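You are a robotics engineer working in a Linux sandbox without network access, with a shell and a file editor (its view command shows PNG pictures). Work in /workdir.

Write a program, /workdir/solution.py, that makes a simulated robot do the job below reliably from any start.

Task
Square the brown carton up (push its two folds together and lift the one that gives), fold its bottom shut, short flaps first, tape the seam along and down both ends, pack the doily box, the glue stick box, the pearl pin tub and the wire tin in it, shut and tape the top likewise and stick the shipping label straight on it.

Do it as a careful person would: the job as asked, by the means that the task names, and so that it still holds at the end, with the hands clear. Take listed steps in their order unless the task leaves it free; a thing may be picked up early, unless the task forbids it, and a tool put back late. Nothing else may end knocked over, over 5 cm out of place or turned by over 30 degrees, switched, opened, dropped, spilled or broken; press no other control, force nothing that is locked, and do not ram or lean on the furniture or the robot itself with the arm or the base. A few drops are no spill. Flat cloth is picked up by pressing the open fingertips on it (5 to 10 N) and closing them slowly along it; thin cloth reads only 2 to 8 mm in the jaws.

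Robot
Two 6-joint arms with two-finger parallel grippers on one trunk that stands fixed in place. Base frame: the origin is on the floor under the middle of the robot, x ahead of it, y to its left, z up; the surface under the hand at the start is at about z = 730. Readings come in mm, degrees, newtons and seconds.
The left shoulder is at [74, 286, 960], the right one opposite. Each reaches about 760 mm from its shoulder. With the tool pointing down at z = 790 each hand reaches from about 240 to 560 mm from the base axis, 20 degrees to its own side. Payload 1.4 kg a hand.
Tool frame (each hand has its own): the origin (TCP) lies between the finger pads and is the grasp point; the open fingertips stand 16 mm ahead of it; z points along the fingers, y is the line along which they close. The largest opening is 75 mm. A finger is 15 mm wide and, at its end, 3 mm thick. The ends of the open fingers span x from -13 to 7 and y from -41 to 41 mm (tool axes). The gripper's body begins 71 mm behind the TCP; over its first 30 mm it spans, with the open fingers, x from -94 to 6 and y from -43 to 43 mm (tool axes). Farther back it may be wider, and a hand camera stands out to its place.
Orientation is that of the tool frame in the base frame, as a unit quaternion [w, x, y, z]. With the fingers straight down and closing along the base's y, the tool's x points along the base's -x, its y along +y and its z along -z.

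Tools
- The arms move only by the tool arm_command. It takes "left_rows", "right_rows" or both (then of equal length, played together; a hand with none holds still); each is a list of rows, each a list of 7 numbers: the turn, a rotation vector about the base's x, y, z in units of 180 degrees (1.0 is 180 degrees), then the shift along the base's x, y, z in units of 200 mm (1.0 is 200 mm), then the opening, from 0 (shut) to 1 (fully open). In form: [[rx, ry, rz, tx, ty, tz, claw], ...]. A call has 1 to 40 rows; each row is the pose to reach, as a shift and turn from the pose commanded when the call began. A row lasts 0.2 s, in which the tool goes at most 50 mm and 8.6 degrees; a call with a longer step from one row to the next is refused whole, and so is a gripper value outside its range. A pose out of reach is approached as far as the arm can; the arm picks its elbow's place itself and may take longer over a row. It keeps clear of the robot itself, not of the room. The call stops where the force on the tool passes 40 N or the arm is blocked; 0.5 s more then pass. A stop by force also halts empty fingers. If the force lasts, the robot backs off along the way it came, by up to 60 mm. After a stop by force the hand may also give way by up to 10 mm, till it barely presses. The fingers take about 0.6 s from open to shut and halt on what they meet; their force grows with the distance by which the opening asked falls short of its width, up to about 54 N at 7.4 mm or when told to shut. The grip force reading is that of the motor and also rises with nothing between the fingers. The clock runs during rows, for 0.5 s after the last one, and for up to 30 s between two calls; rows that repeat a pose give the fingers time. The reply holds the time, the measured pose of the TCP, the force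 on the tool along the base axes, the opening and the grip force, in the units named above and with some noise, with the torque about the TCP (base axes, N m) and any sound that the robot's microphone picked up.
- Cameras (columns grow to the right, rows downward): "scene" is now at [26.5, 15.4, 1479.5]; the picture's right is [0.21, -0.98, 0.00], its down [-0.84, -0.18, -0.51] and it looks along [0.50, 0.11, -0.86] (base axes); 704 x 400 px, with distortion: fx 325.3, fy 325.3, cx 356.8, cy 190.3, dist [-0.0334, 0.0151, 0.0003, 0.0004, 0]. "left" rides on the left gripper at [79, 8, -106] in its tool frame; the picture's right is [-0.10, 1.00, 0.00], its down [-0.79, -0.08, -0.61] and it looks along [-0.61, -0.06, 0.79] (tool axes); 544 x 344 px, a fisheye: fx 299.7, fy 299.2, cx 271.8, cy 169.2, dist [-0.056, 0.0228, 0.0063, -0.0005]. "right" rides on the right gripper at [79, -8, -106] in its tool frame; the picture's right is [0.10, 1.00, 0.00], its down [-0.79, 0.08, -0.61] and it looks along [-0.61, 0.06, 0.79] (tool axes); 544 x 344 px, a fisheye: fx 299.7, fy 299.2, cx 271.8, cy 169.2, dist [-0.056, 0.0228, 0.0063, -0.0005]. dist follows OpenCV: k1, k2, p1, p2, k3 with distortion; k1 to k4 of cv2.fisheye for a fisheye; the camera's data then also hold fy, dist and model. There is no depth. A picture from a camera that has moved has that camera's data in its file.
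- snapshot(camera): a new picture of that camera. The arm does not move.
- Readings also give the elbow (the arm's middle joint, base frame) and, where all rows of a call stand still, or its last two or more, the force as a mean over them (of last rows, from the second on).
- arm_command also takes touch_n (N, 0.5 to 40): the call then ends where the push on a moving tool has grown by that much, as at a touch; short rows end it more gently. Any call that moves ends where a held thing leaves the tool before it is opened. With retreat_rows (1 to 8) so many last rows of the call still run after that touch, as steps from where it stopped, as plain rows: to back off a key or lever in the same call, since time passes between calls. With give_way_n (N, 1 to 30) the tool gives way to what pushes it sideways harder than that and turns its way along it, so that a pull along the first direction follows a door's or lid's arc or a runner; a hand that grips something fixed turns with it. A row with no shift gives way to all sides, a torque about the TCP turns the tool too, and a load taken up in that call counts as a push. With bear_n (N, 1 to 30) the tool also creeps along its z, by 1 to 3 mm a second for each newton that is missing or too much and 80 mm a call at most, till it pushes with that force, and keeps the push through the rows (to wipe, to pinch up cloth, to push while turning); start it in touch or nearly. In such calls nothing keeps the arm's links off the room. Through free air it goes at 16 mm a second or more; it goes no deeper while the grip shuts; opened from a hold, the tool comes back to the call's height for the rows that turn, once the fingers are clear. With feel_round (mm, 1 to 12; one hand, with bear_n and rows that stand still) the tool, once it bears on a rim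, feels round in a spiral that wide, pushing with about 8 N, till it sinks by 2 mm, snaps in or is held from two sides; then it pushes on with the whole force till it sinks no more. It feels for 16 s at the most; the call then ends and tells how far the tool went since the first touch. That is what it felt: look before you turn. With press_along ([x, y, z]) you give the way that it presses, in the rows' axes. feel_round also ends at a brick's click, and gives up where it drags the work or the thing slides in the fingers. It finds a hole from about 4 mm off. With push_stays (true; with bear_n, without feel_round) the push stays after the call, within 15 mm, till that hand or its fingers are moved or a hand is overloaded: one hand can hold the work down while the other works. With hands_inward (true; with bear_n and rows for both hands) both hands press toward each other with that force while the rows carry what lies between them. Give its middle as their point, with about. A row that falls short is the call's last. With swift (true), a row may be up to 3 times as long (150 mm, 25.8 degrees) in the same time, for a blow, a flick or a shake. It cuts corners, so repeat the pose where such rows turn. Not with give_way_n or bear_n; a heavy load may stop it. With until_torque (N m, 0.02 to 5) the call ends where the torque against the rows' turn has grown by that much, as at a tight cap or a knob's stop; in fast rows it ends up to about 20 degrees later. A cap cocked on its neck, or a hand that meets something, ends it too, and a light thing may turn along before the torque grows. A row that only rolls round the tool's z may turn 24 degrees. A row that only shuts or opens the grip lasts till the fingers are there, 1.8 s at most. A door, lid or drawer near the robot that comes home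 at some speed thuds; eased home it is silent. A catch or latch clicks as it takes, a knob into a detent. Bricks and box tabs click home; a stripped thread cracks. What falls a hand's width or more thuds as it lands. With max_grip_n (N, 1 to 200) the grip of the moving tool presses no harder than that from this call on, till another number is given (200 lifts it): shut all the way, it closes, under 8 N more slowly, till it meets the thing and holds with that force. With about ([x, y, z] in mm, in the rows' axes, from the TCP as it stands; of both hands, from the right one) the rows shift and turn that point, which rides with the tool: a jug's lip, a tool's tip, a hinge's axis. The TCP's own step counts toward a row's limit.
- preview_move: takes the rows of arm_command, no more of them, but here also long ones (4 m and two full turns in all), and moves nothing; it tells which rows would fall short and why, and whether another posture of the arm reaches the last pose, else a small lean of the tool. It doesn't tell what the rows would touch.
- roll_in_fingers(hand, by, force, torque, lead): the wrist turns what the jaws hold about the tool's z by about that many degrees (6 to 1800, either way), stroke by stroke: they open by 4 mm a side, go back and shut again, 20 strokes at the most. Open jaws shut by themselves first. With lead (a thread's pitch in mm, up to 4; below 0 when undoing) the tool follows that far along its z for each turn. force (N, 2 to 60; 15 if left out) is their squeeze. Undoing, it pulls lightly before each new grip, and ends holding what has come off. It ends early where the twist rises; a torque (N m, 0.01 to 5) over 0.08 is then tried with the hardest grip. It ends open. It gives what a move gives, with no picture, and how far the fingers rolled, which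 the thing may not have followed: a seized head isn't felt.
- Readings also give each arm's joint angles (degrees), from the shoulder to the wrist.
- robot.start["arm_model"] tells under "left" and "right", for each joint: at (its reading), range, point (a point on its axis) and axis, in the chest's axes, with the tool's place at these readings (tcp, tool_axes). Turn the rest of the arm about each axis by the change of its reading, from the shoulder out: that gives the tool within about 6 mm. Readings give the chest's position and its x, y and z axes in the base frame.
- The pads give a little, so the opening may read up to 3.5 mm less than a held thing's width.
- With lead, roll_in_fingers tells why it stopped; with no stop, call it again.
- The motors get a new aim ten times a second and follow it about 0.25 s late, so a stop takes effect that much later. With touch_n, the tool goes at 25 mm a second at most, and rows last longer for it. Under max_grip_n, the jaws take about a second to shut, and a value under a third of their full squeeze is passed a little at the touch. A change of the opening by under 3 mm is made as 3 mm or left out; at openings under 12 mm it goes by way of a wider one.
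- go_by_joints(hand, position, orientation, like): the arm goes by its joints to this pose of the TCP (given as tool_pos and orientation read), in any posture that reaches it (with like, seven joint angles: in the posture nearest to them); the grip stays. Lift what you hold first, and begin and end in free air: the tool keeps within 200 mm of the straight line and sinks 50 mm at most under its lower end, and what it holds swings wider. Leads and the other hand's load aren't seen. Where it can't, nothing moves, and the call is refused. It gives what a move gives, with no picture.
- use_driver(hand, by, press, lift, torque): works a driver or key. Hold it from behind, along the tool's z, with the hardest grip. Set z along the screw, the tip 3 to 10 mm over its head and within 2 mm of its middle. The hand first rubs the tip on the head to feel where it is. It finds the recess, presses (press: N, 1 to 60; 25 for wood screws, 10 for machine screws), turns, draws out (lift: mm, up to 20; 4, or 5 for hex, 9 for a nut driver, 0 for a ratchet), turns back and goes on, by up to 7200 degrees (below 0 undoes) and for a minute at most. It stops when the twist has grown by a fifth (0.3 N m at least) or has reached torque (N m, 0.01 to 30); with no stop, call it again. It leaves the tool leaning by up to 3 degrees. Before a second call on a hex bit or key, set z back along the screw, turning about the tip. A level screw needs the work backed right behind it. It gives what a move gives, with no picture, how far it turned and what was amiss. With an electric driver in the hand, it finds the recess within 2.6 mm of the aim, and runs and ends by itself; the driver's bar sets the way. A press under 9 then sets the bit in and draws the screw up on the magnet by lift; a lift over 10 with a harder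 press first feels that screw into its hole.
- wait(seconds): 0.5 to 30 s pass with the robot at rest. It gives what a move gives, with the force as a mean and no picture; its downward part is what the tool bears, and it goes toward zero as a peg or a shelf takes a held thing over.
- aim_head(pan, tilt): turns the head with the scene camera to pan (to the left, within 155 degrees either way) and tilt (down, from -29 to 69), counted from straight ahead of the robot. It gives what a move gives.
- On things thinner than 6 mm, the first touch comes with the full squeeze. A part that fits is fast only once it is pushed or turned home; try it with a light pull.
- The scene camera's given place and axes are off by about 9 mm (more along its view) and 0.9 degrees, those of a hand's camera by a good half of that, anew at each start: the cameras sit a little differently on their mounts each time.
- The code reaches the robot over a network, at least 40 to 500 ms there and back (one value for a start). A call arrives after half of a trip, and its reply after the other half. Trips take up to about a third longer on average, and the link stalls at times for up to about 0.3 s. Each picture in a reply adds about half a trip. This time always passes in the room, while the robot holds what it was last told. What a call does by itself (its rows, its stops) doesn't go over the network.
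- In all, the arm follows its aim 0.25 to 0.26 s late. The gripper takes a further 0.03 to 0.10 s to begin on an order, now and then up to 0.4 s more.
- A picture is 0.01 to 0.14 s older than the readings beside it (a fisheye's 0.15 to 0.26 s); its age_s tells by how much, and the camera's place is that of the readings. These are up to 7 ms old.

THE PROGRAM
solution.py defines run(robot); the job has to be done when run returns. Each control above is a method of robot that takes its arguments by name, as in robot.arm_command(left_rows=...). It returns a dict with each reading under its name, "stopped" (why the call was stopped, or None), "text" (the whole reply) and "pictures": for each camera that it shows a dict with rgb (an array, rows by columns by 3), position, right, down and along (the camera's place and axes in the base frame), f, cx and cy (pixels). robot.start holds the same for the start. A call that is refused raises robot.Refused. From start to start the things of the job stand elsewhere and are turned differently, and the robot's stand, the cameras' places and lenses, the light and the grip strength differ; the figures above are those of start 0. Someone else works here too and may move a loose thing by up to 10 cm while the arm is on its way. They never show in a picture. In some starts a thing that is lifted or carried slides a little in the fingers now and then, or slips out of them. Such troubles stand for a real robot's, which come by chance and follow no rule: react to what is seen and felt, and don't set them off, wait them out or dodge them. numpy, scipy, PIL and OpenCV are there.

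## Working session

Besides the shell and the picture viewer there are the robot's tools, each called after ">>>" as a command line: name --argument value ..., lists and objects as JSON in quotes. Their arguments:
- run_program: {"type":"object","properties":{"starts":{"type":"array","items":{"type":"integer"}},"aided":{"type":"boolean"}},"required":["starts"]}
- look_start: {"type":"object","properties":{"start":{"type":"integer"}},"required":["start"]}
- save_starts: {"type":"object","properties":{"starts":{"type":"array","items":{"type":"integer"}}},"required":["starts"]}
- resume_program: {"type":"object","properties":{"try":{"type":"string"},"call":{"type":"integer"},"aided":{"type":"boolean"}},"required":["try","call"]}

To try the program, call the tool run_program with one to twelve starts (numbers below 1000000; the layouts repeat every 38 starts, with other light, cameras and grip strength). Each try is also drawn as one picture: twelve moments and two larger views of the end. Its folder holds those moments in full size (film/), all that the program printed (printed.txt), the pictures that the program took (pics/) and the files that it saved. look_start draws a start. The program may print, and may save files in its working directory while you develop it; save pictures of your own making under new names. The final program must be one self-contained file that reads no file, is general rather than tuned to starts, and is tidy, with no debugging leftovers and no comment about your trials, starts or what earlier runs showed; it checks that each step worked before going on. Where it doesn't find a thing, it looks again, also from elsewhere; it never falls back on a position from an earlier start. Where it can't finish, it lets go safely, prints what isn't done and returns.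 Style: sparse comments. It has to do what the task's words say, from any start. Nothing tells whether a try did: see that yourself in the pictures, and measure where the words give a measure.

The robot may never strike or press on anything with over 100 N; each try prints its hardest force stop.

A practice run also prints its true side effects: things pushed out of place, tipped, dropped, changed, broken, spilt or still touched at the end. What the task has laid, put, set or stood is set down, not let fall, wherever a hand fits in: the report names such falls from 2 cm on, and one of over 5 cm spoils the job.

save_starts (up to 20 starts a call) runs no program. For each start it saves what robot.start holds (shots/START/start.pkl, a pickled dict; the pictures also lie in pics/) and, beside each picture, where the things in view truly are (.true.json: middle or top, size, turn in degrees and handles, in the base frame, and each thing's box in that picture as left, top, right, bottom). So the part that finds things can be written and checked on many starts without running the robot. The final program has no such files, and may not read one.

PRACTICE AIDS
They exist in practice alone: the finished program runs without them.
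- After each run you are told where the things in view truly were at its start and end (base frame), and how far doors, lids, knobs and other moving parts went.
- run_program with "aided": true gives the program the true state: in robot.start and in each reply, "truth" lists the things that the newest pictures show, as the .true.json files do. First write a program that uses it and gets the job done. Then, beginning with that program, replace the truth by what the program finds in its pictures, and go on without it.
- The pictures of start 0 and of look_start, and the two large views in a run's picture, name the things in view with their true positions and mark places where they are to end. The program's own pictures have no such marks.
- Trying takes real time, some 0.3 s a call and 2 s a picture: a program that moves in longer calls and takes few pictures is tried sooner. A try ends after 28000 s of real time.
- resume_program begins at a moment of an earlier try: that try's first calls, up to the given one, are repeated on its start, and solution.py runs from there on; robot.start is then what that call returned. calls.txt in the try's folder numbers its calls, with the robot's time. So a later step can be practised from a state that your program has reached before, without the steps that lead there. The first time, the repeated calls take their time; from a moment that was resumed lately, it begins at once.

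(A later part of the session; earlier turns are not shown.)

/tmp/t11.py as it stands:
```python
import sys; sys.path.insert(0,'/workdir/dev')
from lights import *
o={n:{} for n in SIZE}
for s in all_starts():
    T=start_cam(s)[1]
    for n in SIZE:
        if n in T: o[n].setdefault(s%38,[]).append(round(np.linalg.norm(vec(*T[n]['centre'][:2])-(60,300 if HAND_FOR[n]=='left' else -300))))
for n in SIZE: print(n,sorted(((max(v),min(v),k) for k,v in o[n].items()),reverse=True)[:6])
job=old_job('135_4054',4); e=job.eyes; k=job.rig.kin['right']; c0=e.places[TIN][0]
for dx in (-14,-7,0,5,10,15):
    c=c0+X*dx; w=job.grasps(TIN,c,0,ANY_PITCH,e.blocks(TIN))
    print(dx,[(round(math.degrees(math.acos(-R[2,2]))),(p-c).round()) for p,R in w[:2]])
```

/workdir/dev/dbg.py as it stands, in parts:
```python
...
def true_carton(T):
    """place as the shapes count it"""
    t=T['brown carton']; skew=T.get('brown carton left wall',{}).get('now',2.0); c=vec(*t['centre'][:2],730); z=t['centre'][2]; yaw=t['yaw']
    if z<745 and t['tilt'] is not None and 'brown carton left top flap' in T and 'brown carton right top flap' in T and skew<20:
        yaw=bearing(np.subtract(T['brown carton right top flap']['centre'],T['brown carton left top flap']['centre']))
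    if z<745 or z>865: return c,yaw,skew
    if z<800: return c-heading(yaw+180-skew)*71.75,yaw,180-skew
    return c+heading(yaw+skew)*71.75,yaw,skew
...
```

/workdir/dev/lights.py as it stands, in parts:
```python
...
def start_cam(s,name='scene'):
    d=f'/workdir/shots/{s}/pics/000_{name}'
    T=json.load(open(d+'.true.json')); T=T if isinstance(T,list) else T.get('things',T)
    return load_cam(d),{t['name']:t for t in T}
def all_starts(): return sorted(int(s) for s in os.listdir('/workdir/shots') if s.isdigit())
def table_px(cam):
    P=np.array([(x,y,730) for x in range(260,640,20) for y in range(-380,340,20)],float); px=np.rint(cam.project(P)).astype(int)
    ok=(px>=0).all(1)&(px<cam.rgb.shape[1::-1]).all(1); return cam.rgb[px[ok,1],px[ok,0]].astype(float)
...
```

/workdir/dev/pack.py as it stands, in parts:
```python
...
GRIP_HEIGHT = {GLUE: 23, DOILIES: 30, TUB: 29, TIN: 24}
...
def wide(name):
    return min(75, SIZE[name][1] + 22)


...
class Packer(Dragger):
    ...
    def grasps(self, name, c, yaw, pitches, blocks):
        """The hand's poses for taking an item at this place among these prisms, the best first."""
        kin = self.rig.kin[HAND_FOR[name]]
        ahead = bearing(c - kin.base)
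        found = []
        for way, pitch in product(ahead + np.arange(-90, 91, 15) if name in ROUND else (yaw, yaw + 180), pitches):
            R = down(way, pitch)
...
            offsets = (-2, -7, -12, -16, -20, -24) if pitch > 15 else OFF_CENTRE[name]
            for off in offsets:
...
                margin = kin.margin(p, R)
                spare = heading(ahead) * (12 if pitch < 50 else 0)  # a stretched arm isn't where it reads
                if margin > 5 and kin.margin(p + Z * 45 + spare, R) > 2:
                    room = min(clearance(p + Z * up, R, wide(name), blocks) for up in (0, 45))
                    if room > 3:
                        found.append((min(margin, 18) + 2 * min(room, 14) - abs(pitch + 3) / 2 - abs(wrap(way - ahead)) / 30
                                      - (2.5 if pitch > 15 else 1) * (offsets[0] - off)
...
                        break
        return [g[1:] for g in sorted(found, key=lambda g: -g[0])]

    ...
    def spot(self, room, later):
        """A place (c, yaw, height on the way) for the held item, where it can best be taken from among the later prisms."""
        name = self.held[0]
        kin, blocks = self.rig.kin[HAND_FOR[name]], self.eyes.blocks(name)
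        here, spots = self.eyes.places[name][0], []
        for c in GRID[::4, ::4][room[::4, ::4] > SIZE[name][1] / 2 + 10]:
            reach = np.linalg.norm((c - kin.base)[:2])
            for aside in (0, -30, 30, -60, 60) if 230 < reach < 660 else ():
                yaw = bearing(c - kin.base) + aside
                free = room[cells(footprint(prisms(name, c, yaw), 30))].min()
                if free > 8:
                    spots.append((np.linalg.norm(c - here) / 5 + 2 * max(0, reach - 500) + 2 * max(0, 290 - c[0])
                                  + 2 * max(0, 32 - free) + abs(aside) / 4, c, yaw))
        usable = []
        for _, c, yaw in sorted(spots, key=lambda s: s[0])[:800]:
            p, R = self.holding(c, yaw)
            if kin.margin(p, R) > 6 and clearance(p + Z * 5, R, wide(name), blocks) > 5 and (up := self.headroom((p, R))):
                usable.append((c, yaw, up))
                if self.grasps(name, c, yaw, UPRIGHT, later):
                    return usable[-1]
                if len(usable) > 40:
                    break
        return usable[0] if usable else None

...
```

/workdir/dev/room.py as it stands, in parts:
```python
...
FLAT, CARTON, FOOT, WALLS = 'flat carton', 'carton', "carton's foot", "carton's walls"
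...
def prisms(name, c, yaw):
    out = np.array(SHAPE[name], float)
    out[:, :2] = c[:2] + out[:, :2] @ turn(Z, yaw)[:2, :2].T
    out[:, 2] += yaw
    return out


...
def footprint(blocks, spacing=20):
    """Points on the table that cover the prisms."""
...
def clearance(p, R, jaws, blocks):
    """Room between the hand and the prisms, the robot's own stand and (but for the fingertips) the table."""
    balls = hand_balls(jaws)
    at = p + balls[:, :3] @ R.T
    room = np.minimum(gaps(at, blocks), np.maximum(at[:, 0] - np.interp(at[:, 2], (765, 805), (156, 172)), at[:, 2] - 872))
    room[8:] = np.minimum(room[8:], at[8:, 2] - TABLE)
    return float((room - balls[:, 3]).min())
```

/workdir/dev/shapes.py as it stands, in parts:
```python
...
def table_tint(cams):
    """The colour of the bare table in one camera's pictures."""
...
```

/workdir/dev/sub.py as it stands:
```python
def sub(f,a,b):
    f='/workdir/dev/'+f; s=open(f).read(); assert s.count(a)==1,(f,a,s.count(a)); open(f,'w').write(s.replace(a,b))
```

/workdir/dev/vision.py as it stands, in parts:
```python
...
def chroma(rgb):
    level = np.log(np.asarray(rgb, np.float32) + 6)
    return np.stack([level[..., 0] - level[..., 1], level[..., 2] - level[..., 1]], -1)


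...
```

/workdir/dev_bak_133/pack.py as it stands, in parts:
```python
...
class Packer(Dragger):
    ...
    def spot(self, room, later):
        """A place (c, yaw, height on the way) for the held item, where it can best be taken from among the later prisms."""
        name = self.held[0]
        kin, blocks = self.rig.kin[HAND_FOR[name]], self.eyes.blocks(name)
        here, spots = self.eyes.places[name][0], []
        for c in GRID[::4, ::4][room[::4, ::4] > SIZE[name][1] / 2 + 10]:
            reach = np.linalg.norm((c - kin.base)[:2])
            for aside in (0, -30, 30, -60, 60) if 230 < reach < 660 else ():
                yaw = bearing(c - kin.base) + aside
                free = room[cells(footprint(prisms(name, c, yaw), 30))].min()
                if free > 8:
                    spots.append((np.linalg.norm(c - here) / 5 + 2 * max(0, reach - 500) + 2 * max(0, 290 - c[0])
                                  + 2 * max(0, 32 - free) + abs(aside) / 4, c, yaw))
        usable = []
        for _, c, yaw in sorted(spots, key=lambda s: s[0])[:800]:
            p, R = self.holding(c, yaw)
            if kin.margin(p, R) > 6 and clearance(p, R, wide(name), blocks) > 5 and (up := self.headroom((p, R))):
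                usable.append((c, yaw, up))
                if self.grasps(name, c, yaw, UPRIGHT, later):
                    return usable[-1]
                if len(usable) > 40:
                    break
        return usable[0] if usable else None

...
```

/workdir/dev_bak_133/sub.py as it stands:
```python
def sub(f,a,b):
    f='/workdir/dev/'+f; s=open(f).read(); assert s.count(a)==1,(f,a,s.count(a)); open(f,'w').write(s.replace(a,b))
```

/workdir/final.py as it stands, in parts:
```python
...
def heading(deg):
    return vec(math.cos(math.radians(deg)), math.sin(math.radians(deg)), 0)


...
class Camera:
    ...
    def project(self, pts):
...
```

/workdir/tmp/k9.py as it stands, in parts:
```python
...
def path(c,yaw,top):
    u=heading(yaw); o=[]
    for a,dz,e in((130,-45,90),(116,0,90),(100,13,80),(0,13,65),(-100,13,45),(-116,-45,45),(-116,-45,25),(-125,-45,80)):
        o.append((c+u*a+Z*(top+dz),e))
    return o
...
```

```bash
cd /workdir/dev; sed -n '/locate wire tin/,$p' ../runs/136_start4054/log.txt | cut -c1-160 | tail -42 | head -26
```

```text
  #226 view:37<confirm:128 {'seconds': 0.5} L [ 278.2  410.1 1004.7] F[0.2 0.1 1.4] o24.0 R [ 779.6 -328.9  811.6] F[-0.8 -0.2  0.8] o75.0   
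@227 confirm wire tin  err [3.2 2.8] 0.0
  #228 pick:66<take:60 {'touch_n': 12} R [ 776.2 -328.6  763.4] F[-3.7 -0.1  1.3] o75.0   
  #229 pick:70<take:60 {'max_grip_n': 7} R [ 776.3 -328.6  763.8] F[ 0.6  0.4 -0.5] o46.5   
  #230 pick:71<take:60 {'max_grip_n': 18} R [ 776.2 -328.8  763.7] F[ 0.5  0.1 -1.2] o46.2   
  #231 pick:77<take:60  R [ 774.3 -329.   784.9] F[ 6.5 -0.9 -3.3] o46.2   
@231 spot None 0.7s
  #232 set_down:127<relocate:146  R [ 774.5 -327.3  776.9] F[-8.4 -0.2  1.4] o46.2   
  #233 set_down:128<relocate:146 {'touch_n': 6} R [ 776.  -328.7  763. ] F[-1.7  0.9  2.7] o46.2   
  #234 set_down:129<relocate:146 {'max_grip_n': 200} R [ 775.9 -328.9  761.9] F[-2.1  0.2  0.5] o73.2   
  #235 set_down:132<relocate:146  R [ 774.7 -327.8  878.7] F[-6.4  0.5  0.8] o73.2   
  #236 relocate:147<make_way:96  R [ 272.2 -437.3  996. ] F[ 0.5 -0.9  1.3] o73.2   
@238 locate wire tin worth 0.86 [ 779.2 -326.3    0. ] err [6.2 2.7] 0.0 0.0s
  #239 take:57<relocate:144  R [ 779.1 -329.3  810. ] F[ 1.2 -0.7  0.1] o73.2   
  #240 view:37<confirm:128 {'seconds': 0.5} L [ 278.2  410.1 1004.7] F[-0.2 -0.6  0.6] o24.0 R [ 779.  -329.3  809.7] F[-0.8  0.2  0.7] o73.2   
@241 confirm wire tin  err [3.1 2.7] 0.0
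  #242 pick:66<take:60 {'touch_n': 12} R [ 777.8 -328.6  764. ] F[-7.  -0.5  1.4] o73.2   
  #243 pick:70<take:60 {'max_grip_n': 7} R [ 778.2 -328.9  764.4] F[-1.4 -0.2  0.7] o45.6   
  #244 pick:71<take:60 {'max_grip_n': 18} R [ 778.  -329.4  764.3] F[-1.9 -0.1  0.5] o45.3   
  #245 pick:77<take:60  R [ 776.4 -329.9  787.1] F[ 3.3  0.8 -1.9] o45.3   
@245 spot None 0.7s
  #246 set_down:127<relocate:146  R [ 776.  -330.2  778.1] F[-4.8  0.1  0.1] o45.3   
  #247 set_down:128<relocate:146 {'touch_n': 6} R [ 778.9 -330.1  764.8] F[ 2.2 -0.5 -0.3] o45.3  stopped in row 5 (right hand): touch [line] 
  #248 set_down:129<relocate:146 {'max_grip_n': 200} R [ 778.6 -330.3  764.7] F[-1.4  0.2 -0.2] o73.2   
  #249 set_down:132<relocate:146  R [ 778.6 -330.3  882.3] F[ 6.4 -0.4 -1.1] o73.2   
  #250 relocate:147<make_way:96  R [ 270.  -437.8  995.1] F[-1.5 -0.6 -0.9] o73.2   
```

```bash
cd /workdir/dev; python3 - <<'E'
from sub import sub
sub('pack.py',"""                p = c + heading(way) * off + Z * max(GRIP_HEIGHT[name], np.interp(pitch, (31, 58, 60, 62), (0, 27, 29.5, 34.5)))
""","""                p = c + heading(way) * off + Z * height
""")
sub('pack.py',"""            offsets = (-2, -7, -12, -16, -20, -24) if""","""            height = max(GRIP_HEIGHT[name], np.interp(pitch, (31, 58, 60, 62), (0, 27, 29.5, 34.5)))  # the camera clears the table
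            offsets = (-2, -7, -12, -16, -20, -24) if""")
sub('pack.py',"""                                      - (2.5 if pitch > 15 else 1) * (offsets[0] - off) - 4 * max(0, pitch - 58), p, R))""","""                                      - (2.5 if pitch > 15 else 1) * (offsets[0] - off)
                                      - np.interp(pitch, (58, 60, 62), (0, 8, 45)), p, R))""")
sub('pack.py',"clearance(p, R, wide(name), blocks) > 5 and (up","clearance(p + Z * 5, R, wide(name), blocks) > 5 and (up")
E
python3 /tmp/t11.py | tail -6; cat /workdir/solution.py
```

```text
-14 [(58, array([-7.,  0., 27.])), (60, array([-2.,  0., 30.]))]
-7 [(58, array([-12.,   1.,  27.])), (60, array([-7.,  0., 30.]))]
0 [(58, array([-20.,   1.,  27.])), (60, array([-16.,   1.,  30.]))]
5 [(58, array([-24.,   1.,  27.])), (60, array([-20.,   1.,  30.]))]
10 [(60, array([-24.,   1.,  30.])), (62, array([-20.,   1.,  34.]))]
15 [(62, array([-24.,   1.,  34.]))]
import sys; sys.path.insert(0,'/workdir/dev')
from dbg import *
def run(robot): debug_run(robot,'135_4054/4',last=4)
```

>>> resume_program --try "135_start4054" --call 148 --aided true

```text
start 4054: the program ran to its end; ended at 325 s after 46 calls; force stops 0; side effects: none; picture: runs/137_start4054/film.png
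truly, at the start (base frame, mm): brown carton middle [389.0, 5.0, 732.0], turned -64.0 degrees; doily box middle [395.0, 240.0, 746.0], turned -17.0 degrees; brown carton inside top [353.0, -13.0, 803.0], turned -64.0 degrees; glue stick box middle [474.0, 403.0, 741.0], turned -164.0 degrees; pearl pin tub middle [652.0, -204.0, 747.0], turned 102.0 degrees; wire tin middle [779.0, -335.0, 743.0], turned 157.0 degrees; shipping label middle [593.0, 317.0, 805.0], turned -88.0 degrees; brown carton left top flap middle [445.0, 66.0, 738.0], turned to 0.0 degrees (shut 90.0, open 0.0); brown carton left wall middle [375.0, 32.0, 738.0], turned to 2.0 degrees (shut 90.0, open 0.0); brown carton front top flap middle [462.0, 40.0, 732.0], turned to 0.0 degrees (shut 90.0, open 0.0); brown carton left bottom flap middle [306.0, -2.0, 738.0], turned to 0.0 degrees (shut 90.0, open 0.0); brown carton front bottom flap middle [316.0, -31.0, 732.0], turned to 0.0 degrees (shut 90.0, open 0.0); teal tape gun middle [513.0, -411.0, 759.0], turned 22.0 degrees; label feeder middle [619.0, 318.0, 767.0], turned -88.0 degrees; brown carton right bottom flap middle [394.0, -182.0, 734.0], turned to -0.0 degrees (shut 90.0, open 0.0); brown carton back top flap middle [523.0, -85.0, 741.0], turned to 0.0 degrees (shut 90.0, open 0.0)
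truly, at the end (base frame, mm): brown carton middle [356.0, -108.0, 846.0], turned -44.0 degrees; doily box middle [395.0, 240.0, 746.0], turned -17.0 degrees; brown carton inside top [406.0, -56.0, 886.0], turned -44.0 degrees; glue stick box middle [474.0, 403.0, 741.0], turned -164.0 degrees; pearl pin tub middle [491.0, -273.0, 747.0], turned 97.0 degrees; wire tin middle [426.0, -336.0, 743.0], turned 154.0 degrees; shipping label middle [593.0, 317.0, 805.0], turned -88.0 degrees; doily ruffle middle [285.0, 574.0, 769.0], turned 31.0 degrees; doily ruffle middle [202.0, 558.0, 769.0], turned -16.0 degrees; ribbon bow middle [390.0, 595.0, 762.0], turned 101.0 degrees; doily ruffle middle [268.0, 659.0, 769.0], turned -110.0 degrees; doily ruffle middle [186.0, 643.0, 769.0], turned -157.0 degrees; pick board middle [277.0, 617.0, 743.0], turned -79.0 degrees; doily ruffle middle [351.0, 675.0, 769.0], turned -63.0 degrees; teal tape gun middle [524.0, -420.0, 759.0], turned 55.0 degrees; brown carton front bottom flap middle [376.0, -87.0, 914.0], turned to 52.6 degrees (shut 90.0, open 0.0)
truly, parts that move: brown carton left top flap turns from 90 (shut) to 0 (open) degrees: 0 at the start, 0 to 0 on the way, 0 at the end; brown carton left wall turns from 90 (shut) to 0 (open) degrees: 2 at the start, 2 to 2 on the way, 2 at the end; brown carton front top flap turns from 90 (shut) to 0 (open) degrees: 0 at the start, 0 to 1.7 on the way, 1.7 at the end; brown carton left bottom flap turns from 90 (shut) to 0 (open) degrees: 0 at the start, 0 to 0 on the way, 0 at the end; brown carton front bottom flap turns from 90 (shut) to 0 (open) degrees: 0 at the start, 0 to 52.6 on the way, 52.6 at the end; brown carton right bottom flap turns from 90 (shut) to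 0 (open) degrees: -0 at the start, -0 to 92 on the way, 92 at the end; brown carton back top flap turns from 90 (shut) to 0 (open) degrees: 0 at the start, 0 to 0.5 on the way, 0.5 at the end; brown carton right top flap turns from 90 (shut) to 0 (open) degrees: -0 at the start, -0 to -0 on the way, -0 at the end
== 4 getting the tape gun ready call 148 t0 | c[356, -108, 846] y-44 t90 bbf=50 fbf=53 ftf=2 lbf=89 lw=87 rbf=92
== 5 taping the bottom call 194 t325 | c[356, -108, 846] y-44 t90 bbf=50 fbf=53 ftf=2 lbf=89 lw=87 rbf=92
```

```bash
cd /workdir/dev; d=$(ls -d ../runs/*_start4054 | tail -1); echo $d; sed -n '/^@16[5-9] locate wire tin/,$p' $d/log.txt | cut -c1-150 | head -18
```

```text
../runs/137_start4054
@166 locate wire tin worth 0.85 [ 785.7 -332.7    0. ] err [6.7 2.3] 0.0 0.0s
  #167 take:59<relocate:146  R [ 766.2 -335.9  801.5] F[-7.2  0.4  0.3] o74.4   
  #168 view:37<confirm:128 {'seconds': 0.5} L [ 278.6  410.2 1005. ] F[-0.2 -0.3  0. ] o0.0 R [ 766.3 -335.9  801.8] F[-1.9 -0.4  1.1] o74.4   
@169 confirm wire tin  err [5.5 2.7] 0.0
  #170 pick:68<take:62 {'touch_n': 12} R [ 767.4 -332.7  755.3] F[-6.4  0.1  1.9] o74.4   
  #171 pick:72<take:62 {'max_grip_n': 7} R [ 769.3 -333.2  757.1] F[1.8 0.1 0.7] o50.1   
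  #172 pick:73<take:62 {'max_grip_n': 18} R [ 769.3 -332.9  757.1] F[1.7 0.3 0.5] o49.8   
  #173 pick:79<take:62  R [ 768.2 -333.7  778.3] F[ 2.9 -1.  -1.3] o49.8   
@173 spot (array([ 428., -336.,  730.]), -5.618086173836759, 75) 0.2s
  #174 set_down:129<relocate:148  R [ 407.9 -334.5  765.2] F[-1.1  0.3  1.5] o49.8   
  #175 set_down:130<relocate:148 {'touch_n': 6} R [ 413.5 -335.4  753.3] F[ 0.  -1.   4.8] o49.8   
  #176 set_down:131<relocate:148 {'max_grip_n': 200} R [ 413.  -335.6  752.3] F[-0.2  1.   1.7] o72.6   
  #177 set_down:134<relocate:148  R [ 410.8 -336.4  869.9] F[ 1.   0.5 -2.1] o72.6   
  #178 relocate:149<make_way:96  R [ 268.1 -438.9  996.3] F[-1.5  1.6 -1.5] o72.6   
  #180 take_gun:81<park:168  R [ 467.4 -446.4  811.5] F[-0.3 -0.6  1.9] o69.6   
  #181 view:37<confirm:128 {'seconds': 0.5} L [ 278.7  410.2 1005. ] F[0.5 0.1 0.3] o0.0 R [ 467.2 -446.4  811.4] F[0.5 0.  0.3] o69.6   
@182 confirm tape gun  err [3.3 4.3] 1.6
  #183 take_gun:84<park:168 {'touch_n': 15} R [ 467.9 -445.5  756.7] F[0.1 0.5 1.1] o56.7   
```

```bash
cd /workdir/dev; python3 - <<'E'
import cv2,numpy as np
r=[]
for s in (1036,2065):
    a=cv2.imread(f'/workdir/shots/{s}/pics/000_scene.png'); b=cv2.imread(f'/workdir/shots/{s}/pics/000_left.png')
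    r.append(np.hstack([a,cv2.resize(b,(632,400))]))
cv2.imwrite('/workdir/tmp/a.png',np.vstack(r))
E
python3 lights.py 2>&1 | awk '$5>0.25 || /^bad/' | cut -c1-170
```

```text
1036 level 251 sat 0.74 white 0.42 tint 0.00 0.00 flat 0.00/352 | shipping 0.55/722 | doily 0.00/375 | glue 0.00/397
2065 level 254 sat 0.76 white 0.52 tint 0.00 0.00 flat 0.00/417 | shipping 0.44/713 | doily 0.00/389 | glue 0.00/502 | pearl 0.26/332 | wire 0.00/758
bad 88 of 158 levels [138.3 151.3 163.4 172.8 183.9 200.4 254.3]
```

View /workdir/tmp/a.png

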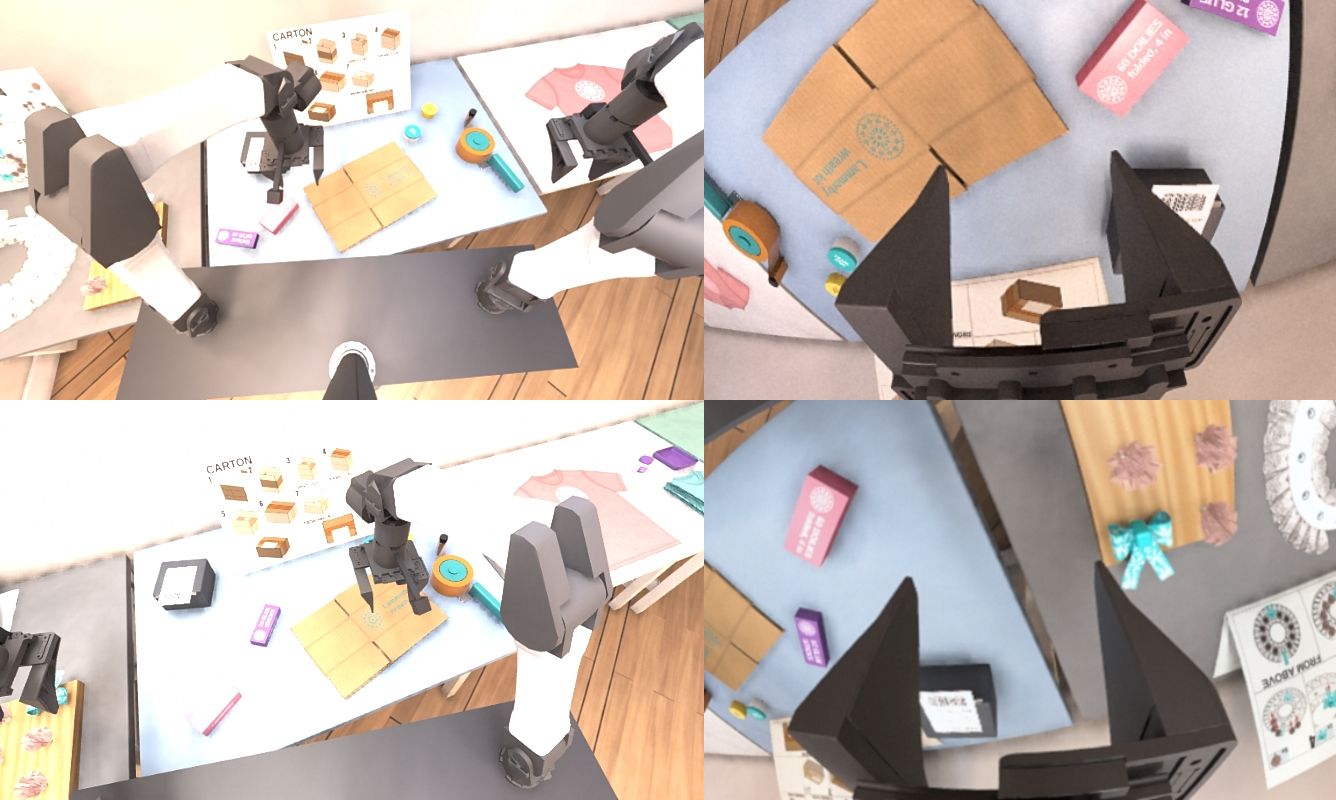

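```bash
cd /workdir/dev; grep -n "def chroma" -A6 vision.py; grep -n "warmth" vision.py; ls -d ../runs/*1036* ../runs/*2065* 2>/dev/null; cat > /tmp/t12.py <<'E'
import sys; sys.path.insert(0,'/workdir/dev')
from lights import *
np.set_printoptions(precision=2)
A=[];S=[]
for s in all_starts():
    cam,T=start_cam(s); c,yaw,_=true_carton(T)
    px=np.rint(cam.project(footprint(prisms(FLAT,c,yaw),15)+Z*7)).astype(int); card=cam.rgb[px[:,1],px[:,0]]; card=card[card[:,0].astype(int)-card[:,2]>35]
    t=table_tint([cam]); ch=np.median(chroma(card[None])[0],0); a=table_px(cam)
    A.append((*t,*ch,*(ch-t))); S.append((a.max(1)>=253).mean())
    if s in (1036,2065) or S[-1]>0.15:
        u=a[(a.max(1)<252)&(a.min(1)>150)&(a[:,2]>a[:,0])]; print(s,'sat',round(S[-1],2),'card',np.median(card,0),ch,'unsat table',len(u),np.median(u,0),np.median(chroma(u[None])[0],0))
print(np.percentile(A,[3,50,97],axis=0)); print(np.sort(S)[-10:])
E
python3 /tmp/t12.py
```

```text
45:def chroma(rgb):
46-    level = np.log(np.asarray(rgb, np.float32) + 6)
47-    return np.stack([level[..., 0] - level[..., 1], level[..., 2] - level[..., 1]], -1)
48-
49-
50-def hits(solids, origin, rays):
51-    """Distance along each ray to each box (inf for a miss)."""
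90:    f = cv2.remap(cam.warmth, at[..., 0], at[..., 1], cv2.INTER_LINEAR, borderValue=0.5)
../runs/118_start1036Traceback (most recent call last):
  File "/tmp/t12.py", line 6, in <module>
    cam,T=start_cam(s); c,yaw,_=true_carton(T)
                                ~~~~~~~~~~~^^^
  File "/workdir/dev/dbg.py", line 71, in true_carton
    t=T['brown carton']; skew=T.get('brown carton left wall',{}).get('now',2.0); c=vec(*t['centre'][:2],730); z=t['centre'][2]; yaw=t['yaw']
      ~^^^^^^^^^^^^^^^^
KeyError: 'brown carton'
```

```bash
cd /workdir/dev; sed -i "s/    cam,T=start_cam(s); c,yaw,_=true_carton(T)/    cam,T=start_cam(s)\n    if 'brown carton' not in T: continue\n    c,yaw,_=true_carton(T)/" /tmp/t12.py; python3 /tmp/t12.py; sed -n 66,138p vision.py; ls ../runs/118_start1036/pics | grep png | head -30 | tr '\n' ' '
```

```text
25 sat 0.23 card [212. 176. 129.] [ 0.19 -0.3 ] unsat table 225 [184. 207. 230.] [-0.12  0.1 ]
1036 sat 0.74 card [255. 225. 160.] [ 0.12 -0.33] unsat table 20 [221. 224. 237.] [-0.02  0.05]
2015 sat 0.15 card [220. 181. 135.] [ 0.19 -0.28] unsat table 319 [190. 212. 234.] [-0.11  0.09]
2065 sat 0.76 card [255. 228. 166.] [ 0.1  -0.32] unsat table 28 [199.5 202.5 226. ] [-0.06  0.09]
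2092 sat 0.2 card [235. 186. 131.] [ 0.24 -0.35] unsat table 289 [203. 219. 235.] [-0.07  0.07]
2106 sat 0.15 card [212. 177. 130.] [ 0.18 -0.31] unsat table 229 [186. 210. 231.] [-0.12  0.09]
[[-0.15  0.03  0.17 -0.38  0.3  -0.46]
 [-0.08  0.09  0.23 -0.33  0.31 -0.42]
 [-0.01  0.15  0.29 -0.27  0.34 -0.38]]
[0.07 0.07 0.08 0.08 0.15 0.15 0.2  0.23 0.74 0.76]
            for a, b in ((-1, -1), (-1, 1), (1, -1), (1, 1)):
                for t in (np.arange(count) + 0.5) / max(count, 1) * 2 - 1:
                    index.append(k)
                    local.append([1, *np.roll([t, a, b], axis)])
                    along.append(unit(solid[1 + axis]))
    index, local = np.array(index), np.array(local)
    pts = np.einsum('ni,nij->nj', local, solids[index])
    px = cam.project(pts)
    tangent = cam.project(pts + np.array(along)) - px
    normal = tangent[:, ::-1] * [1, -1] / (np.linalg.norm(tangent, axis=1)[:, None] + 1e-9)
    size = vec(*cam.rgb.shape[1::-1])
    seen = ((pts - cam.p) @ cam.R[:, 2] > 30) & (px > 4).all(1) & (px < size - 5).all(1)
    index, local, px, normal = index[seen], local[seen], px[seen], normal[seen]
    if not len(px):
        return index, local, px, normal
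    free = {s: np.all([np.isinf(hits(solids, cam.p, cam.rays(px + normal * s * d))).all(1) for d in (0.05, 3)], 0) for s in (1, -1)}
    keep = free[1] ^ free[-1]
    return index[keep], local[keep], px[keep], (normal * np.where(free[1], 1, -1)[:, None])[keep]


def find_edges(cam, px, normal, reach):
    """How far along each normal the thing's colour gives way to the table's, and whether it does."""
    d = np.arange(-reach - 4, reach + 4.01, 0.5)
    at = (px[:, None] + normal[:, None] * d[:, None]).astype(np.float32)
    f = cv2.remap(cam.warmth, at[..., 0], at[..., 1], cv2.INTER_LINEAR, borderValue=0.5)
    total = np.cumsum(np.clip(f, -0.1, 1.1), 1)
    n = f.shape[1] - 16
    inside, outside = (total[:, 5:5 + n] - total[:, 0:n]) / 5, (total[:, 15:15 + n] - total[:, 10:10 + n]) / 5
    score = np.where((inside > 0.68) & (outside < 0.28), inside - outside + 1 - 0.3 * np.abs(d[8:-8]) / reach, 0)
    best = score.argmax(1)
    rows = np.arange(len(px))
    window = f[rows[:, None], best[:, None] + np.arange(1, 16)]
    hi, lo = inside[rows, best][:, None], outside[rows, best][:, None]
    share = np.clip((window - lo) / np.maximum(hi - lo, 0.1), 0, 1)
    return d[best + 8] + (share.sum(1) - 7.5) * 0.5, score[rows, best] > 0


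def fit(cams, model, x, prior, reaches=(24, 12, 6, 3, 3), spacing=8.0):
    """model(x) gives the boxes and each camera's pose; prior(x) further residuals. Returns x and the share of good edges."""
    x = np.array(x, float)

    def place(x):
        solids, poses = model(x)
        for cam, (p, R) in zip(cams, poses):
            cam.p, cam.R = p, R
        return solids

    for reach in reaches:
        solids, marks, count = place(x), [], 0
        for cam in cams:
            index, local, px, normal = outline(cam, solids, spacing)
            count += len(px)
            if len(px):
                d, ok = find_edges(cam, px, normal, reach)
                marks.append((cam, index[ok], local[ok], (px + normal * d[:, None])[ok], normal[ok]))

        def residual(x):
            solids = place(x)
            return np.concatenate([((cam.project(np.einsum('ni,nij->nj', local, solids[index])) - px) * normal).sum(1)
                                   for cam, index, local, px, normal in marks] + [prior(x)])

        r = residual(x)
        n = len(r) - len(prior(x))
        J = np.column_stack([(residual(x + 0.01 * e) - r) / 0.01 for e in np.eye(len(x))])
        step = np.zeros(len(x))
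        for scale in np.geomspace(reach, max(0.6, reach / 6), 6):
            w = np.ones(len(r))
            w[:n] = 0.25 / (1 + ((r + J @ step)[:n] / scale) ** 2) ** 2
            step = -np.linalg.solve(J.T @ (J * w[:, None]) + 1e-9 * np.eye(len(x)), J.T @ (r * w))
        x += step
    r = residual(x)[:n]
    fit.last = marks, r, np.linalg.inv(J.T @ (J * w[:, None]) + 1e-9 * np.eye(len(x)))
    return x, np.sum(np.abs(r) < 1.5) / max(count, 1)
000_left.png 000_right.png 000_scene.png 006_scene.png 007_scene.png 009_scene.png 011_scene.png 014_right.png 018_right.png 021_right.png 026_scene.png 028_scene.png 030_scene.png 033_right.png 037_right.png 040_right.png 045_scene.png 047_scene.png 049_scene.png 052_left.png 056_left.png 059_left.png 063_left.png 066_left.png 070_left.png 073_left.png 077_left.png 083_right.png 087_right.png 090_right.png 
```

```bash
cd /workdir; ls; ls dev; wc -l dev/*.py; cat build.py
```

```text
build.py
dev
dev_bak_100
dev_bak_106
dev_bak_125
dev_bak_126
dev_bak_133
fallback_125.py
final.py
full.py
old
pics
runs
shots
solution.py
start0
tmp
__pycache__
core.py
crops.py
dbg.py
eyes.py
glare.py
hm.py
job.py
lg.sh
lights.py
main.py
mask.py
montage.py
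overlay.py
pack.py
room.py
see.py
shapes.py
sub.py
t_kin.py
t_views.py
tape.py
truecam.py
vision.py
walls.py
worth.sh
   477 dev/core.py
    11 dev/crops.py
   274 dev/dbg.py
   214 dev/eyes.py
    12 dev/glare.py
    16 dev/hm.py
   355 dev/job.py
    30 dev/lights.py
   303 dev/main.py
     9 dev/mask.py
    23 dev/montage.py
    24 dev/overlay.py
   297 dev/pack.py
    83 dev/room.py
    13 dev/see.py
   221 dev/shapes.py
     2 dev/sub.py
    15 dev/t_kin.py
     6 dev/t_views.py
   221 dev/tape.py
    31 dev/truecam.py
   138 dev/vision.py
    18 dev/walls.py
  2793 total
"""Joins the dev modules into one file."""
import re, sys, ast
HEAD = '''"""Erects a carton, tapes its bottom, packs four items, tapes its top and labels it.

Lengths are in mm and angles in degrees, in the base frame. A pose is (position, axes); a place on the table is (c, yaw).
In the carton's frame u runs along its seam, from left to right, and v across it, away from the robot.
"""
import math
import re
from contextlib import suppress
from functools import partial
from itertools import product

import cv2
import numpy as np
from scipy.ndimage import binary_fill_holes, map_coordinates
from scipy.spatial.transform import Rotation as Rot
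'''
PARTS = [('core', 'Arms and cameras'), ('room', 'Things and the room between them'), ('vision', "The carton's outline"),
         ('shapes', 'Colours'), ('eyes', 'Finding things'), ('job', 'Handling the carton'), ('tape', 'Taping'),
         ('pack', 'Packing and labelling'), ('main', 'The job')]
out = HEAD
for name, title in PARTS:
    lines = [l for l in open(f'/workdir/dev/{name}.py').read().split('\n')
             if not (re.match(r'(from \S+ )?import ', l) or l.endswith('# dev') or l.strip().startswith(('trace(', 'fit.last')))]
    body = re.sub(r'\n{4,}', '\n\n\n', '\n'.join(lines)).strip('\n')
    out += f'\n\n# --- {title} ---\n\n' + ('\n' if body.startswith(('def ', 'class ')) else '') + body + '\n'
ast.parse(out)
open('/workdir/final.py', 'w').write(out)
tree = ast.parse(out)
names = [n.id for n in ast.walk(tree) if isinstance(n, ast.Name) and isinstance(n.ctx, ast.Load)] + [n.attr for n in ast.walk(tree) if isinstance(n, ast.Attribute) and isinstance(n.ctx, ast.Load)]
defs = [n.name for n in ast.walk(tree) if isinstance(n, (ast.FunctionDef, ast.ClassDef))] + [n.id for n in ast.walk(tree) if isinstance(n, ast.Name) and isinstance(n.ctx, ast.Store)] + [n.attr for n in ast.walk(tree) if isinstance(n, ast.Attribute) and isinstance(n.ctx, ast.Store)]
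top = [n.name for n in tree.body if isinstance(n, (ast.FunctionDef, ast.ClassDef))]
print(len(out.split('\n')), 'lines; longest', max(map(len, out.split('\n'))), '; unused:', sorted(set(defs) - set(names) - {'__init__', 'run', '_'}), '; twice:', {n for n in top if top.count(n) > 1})
```

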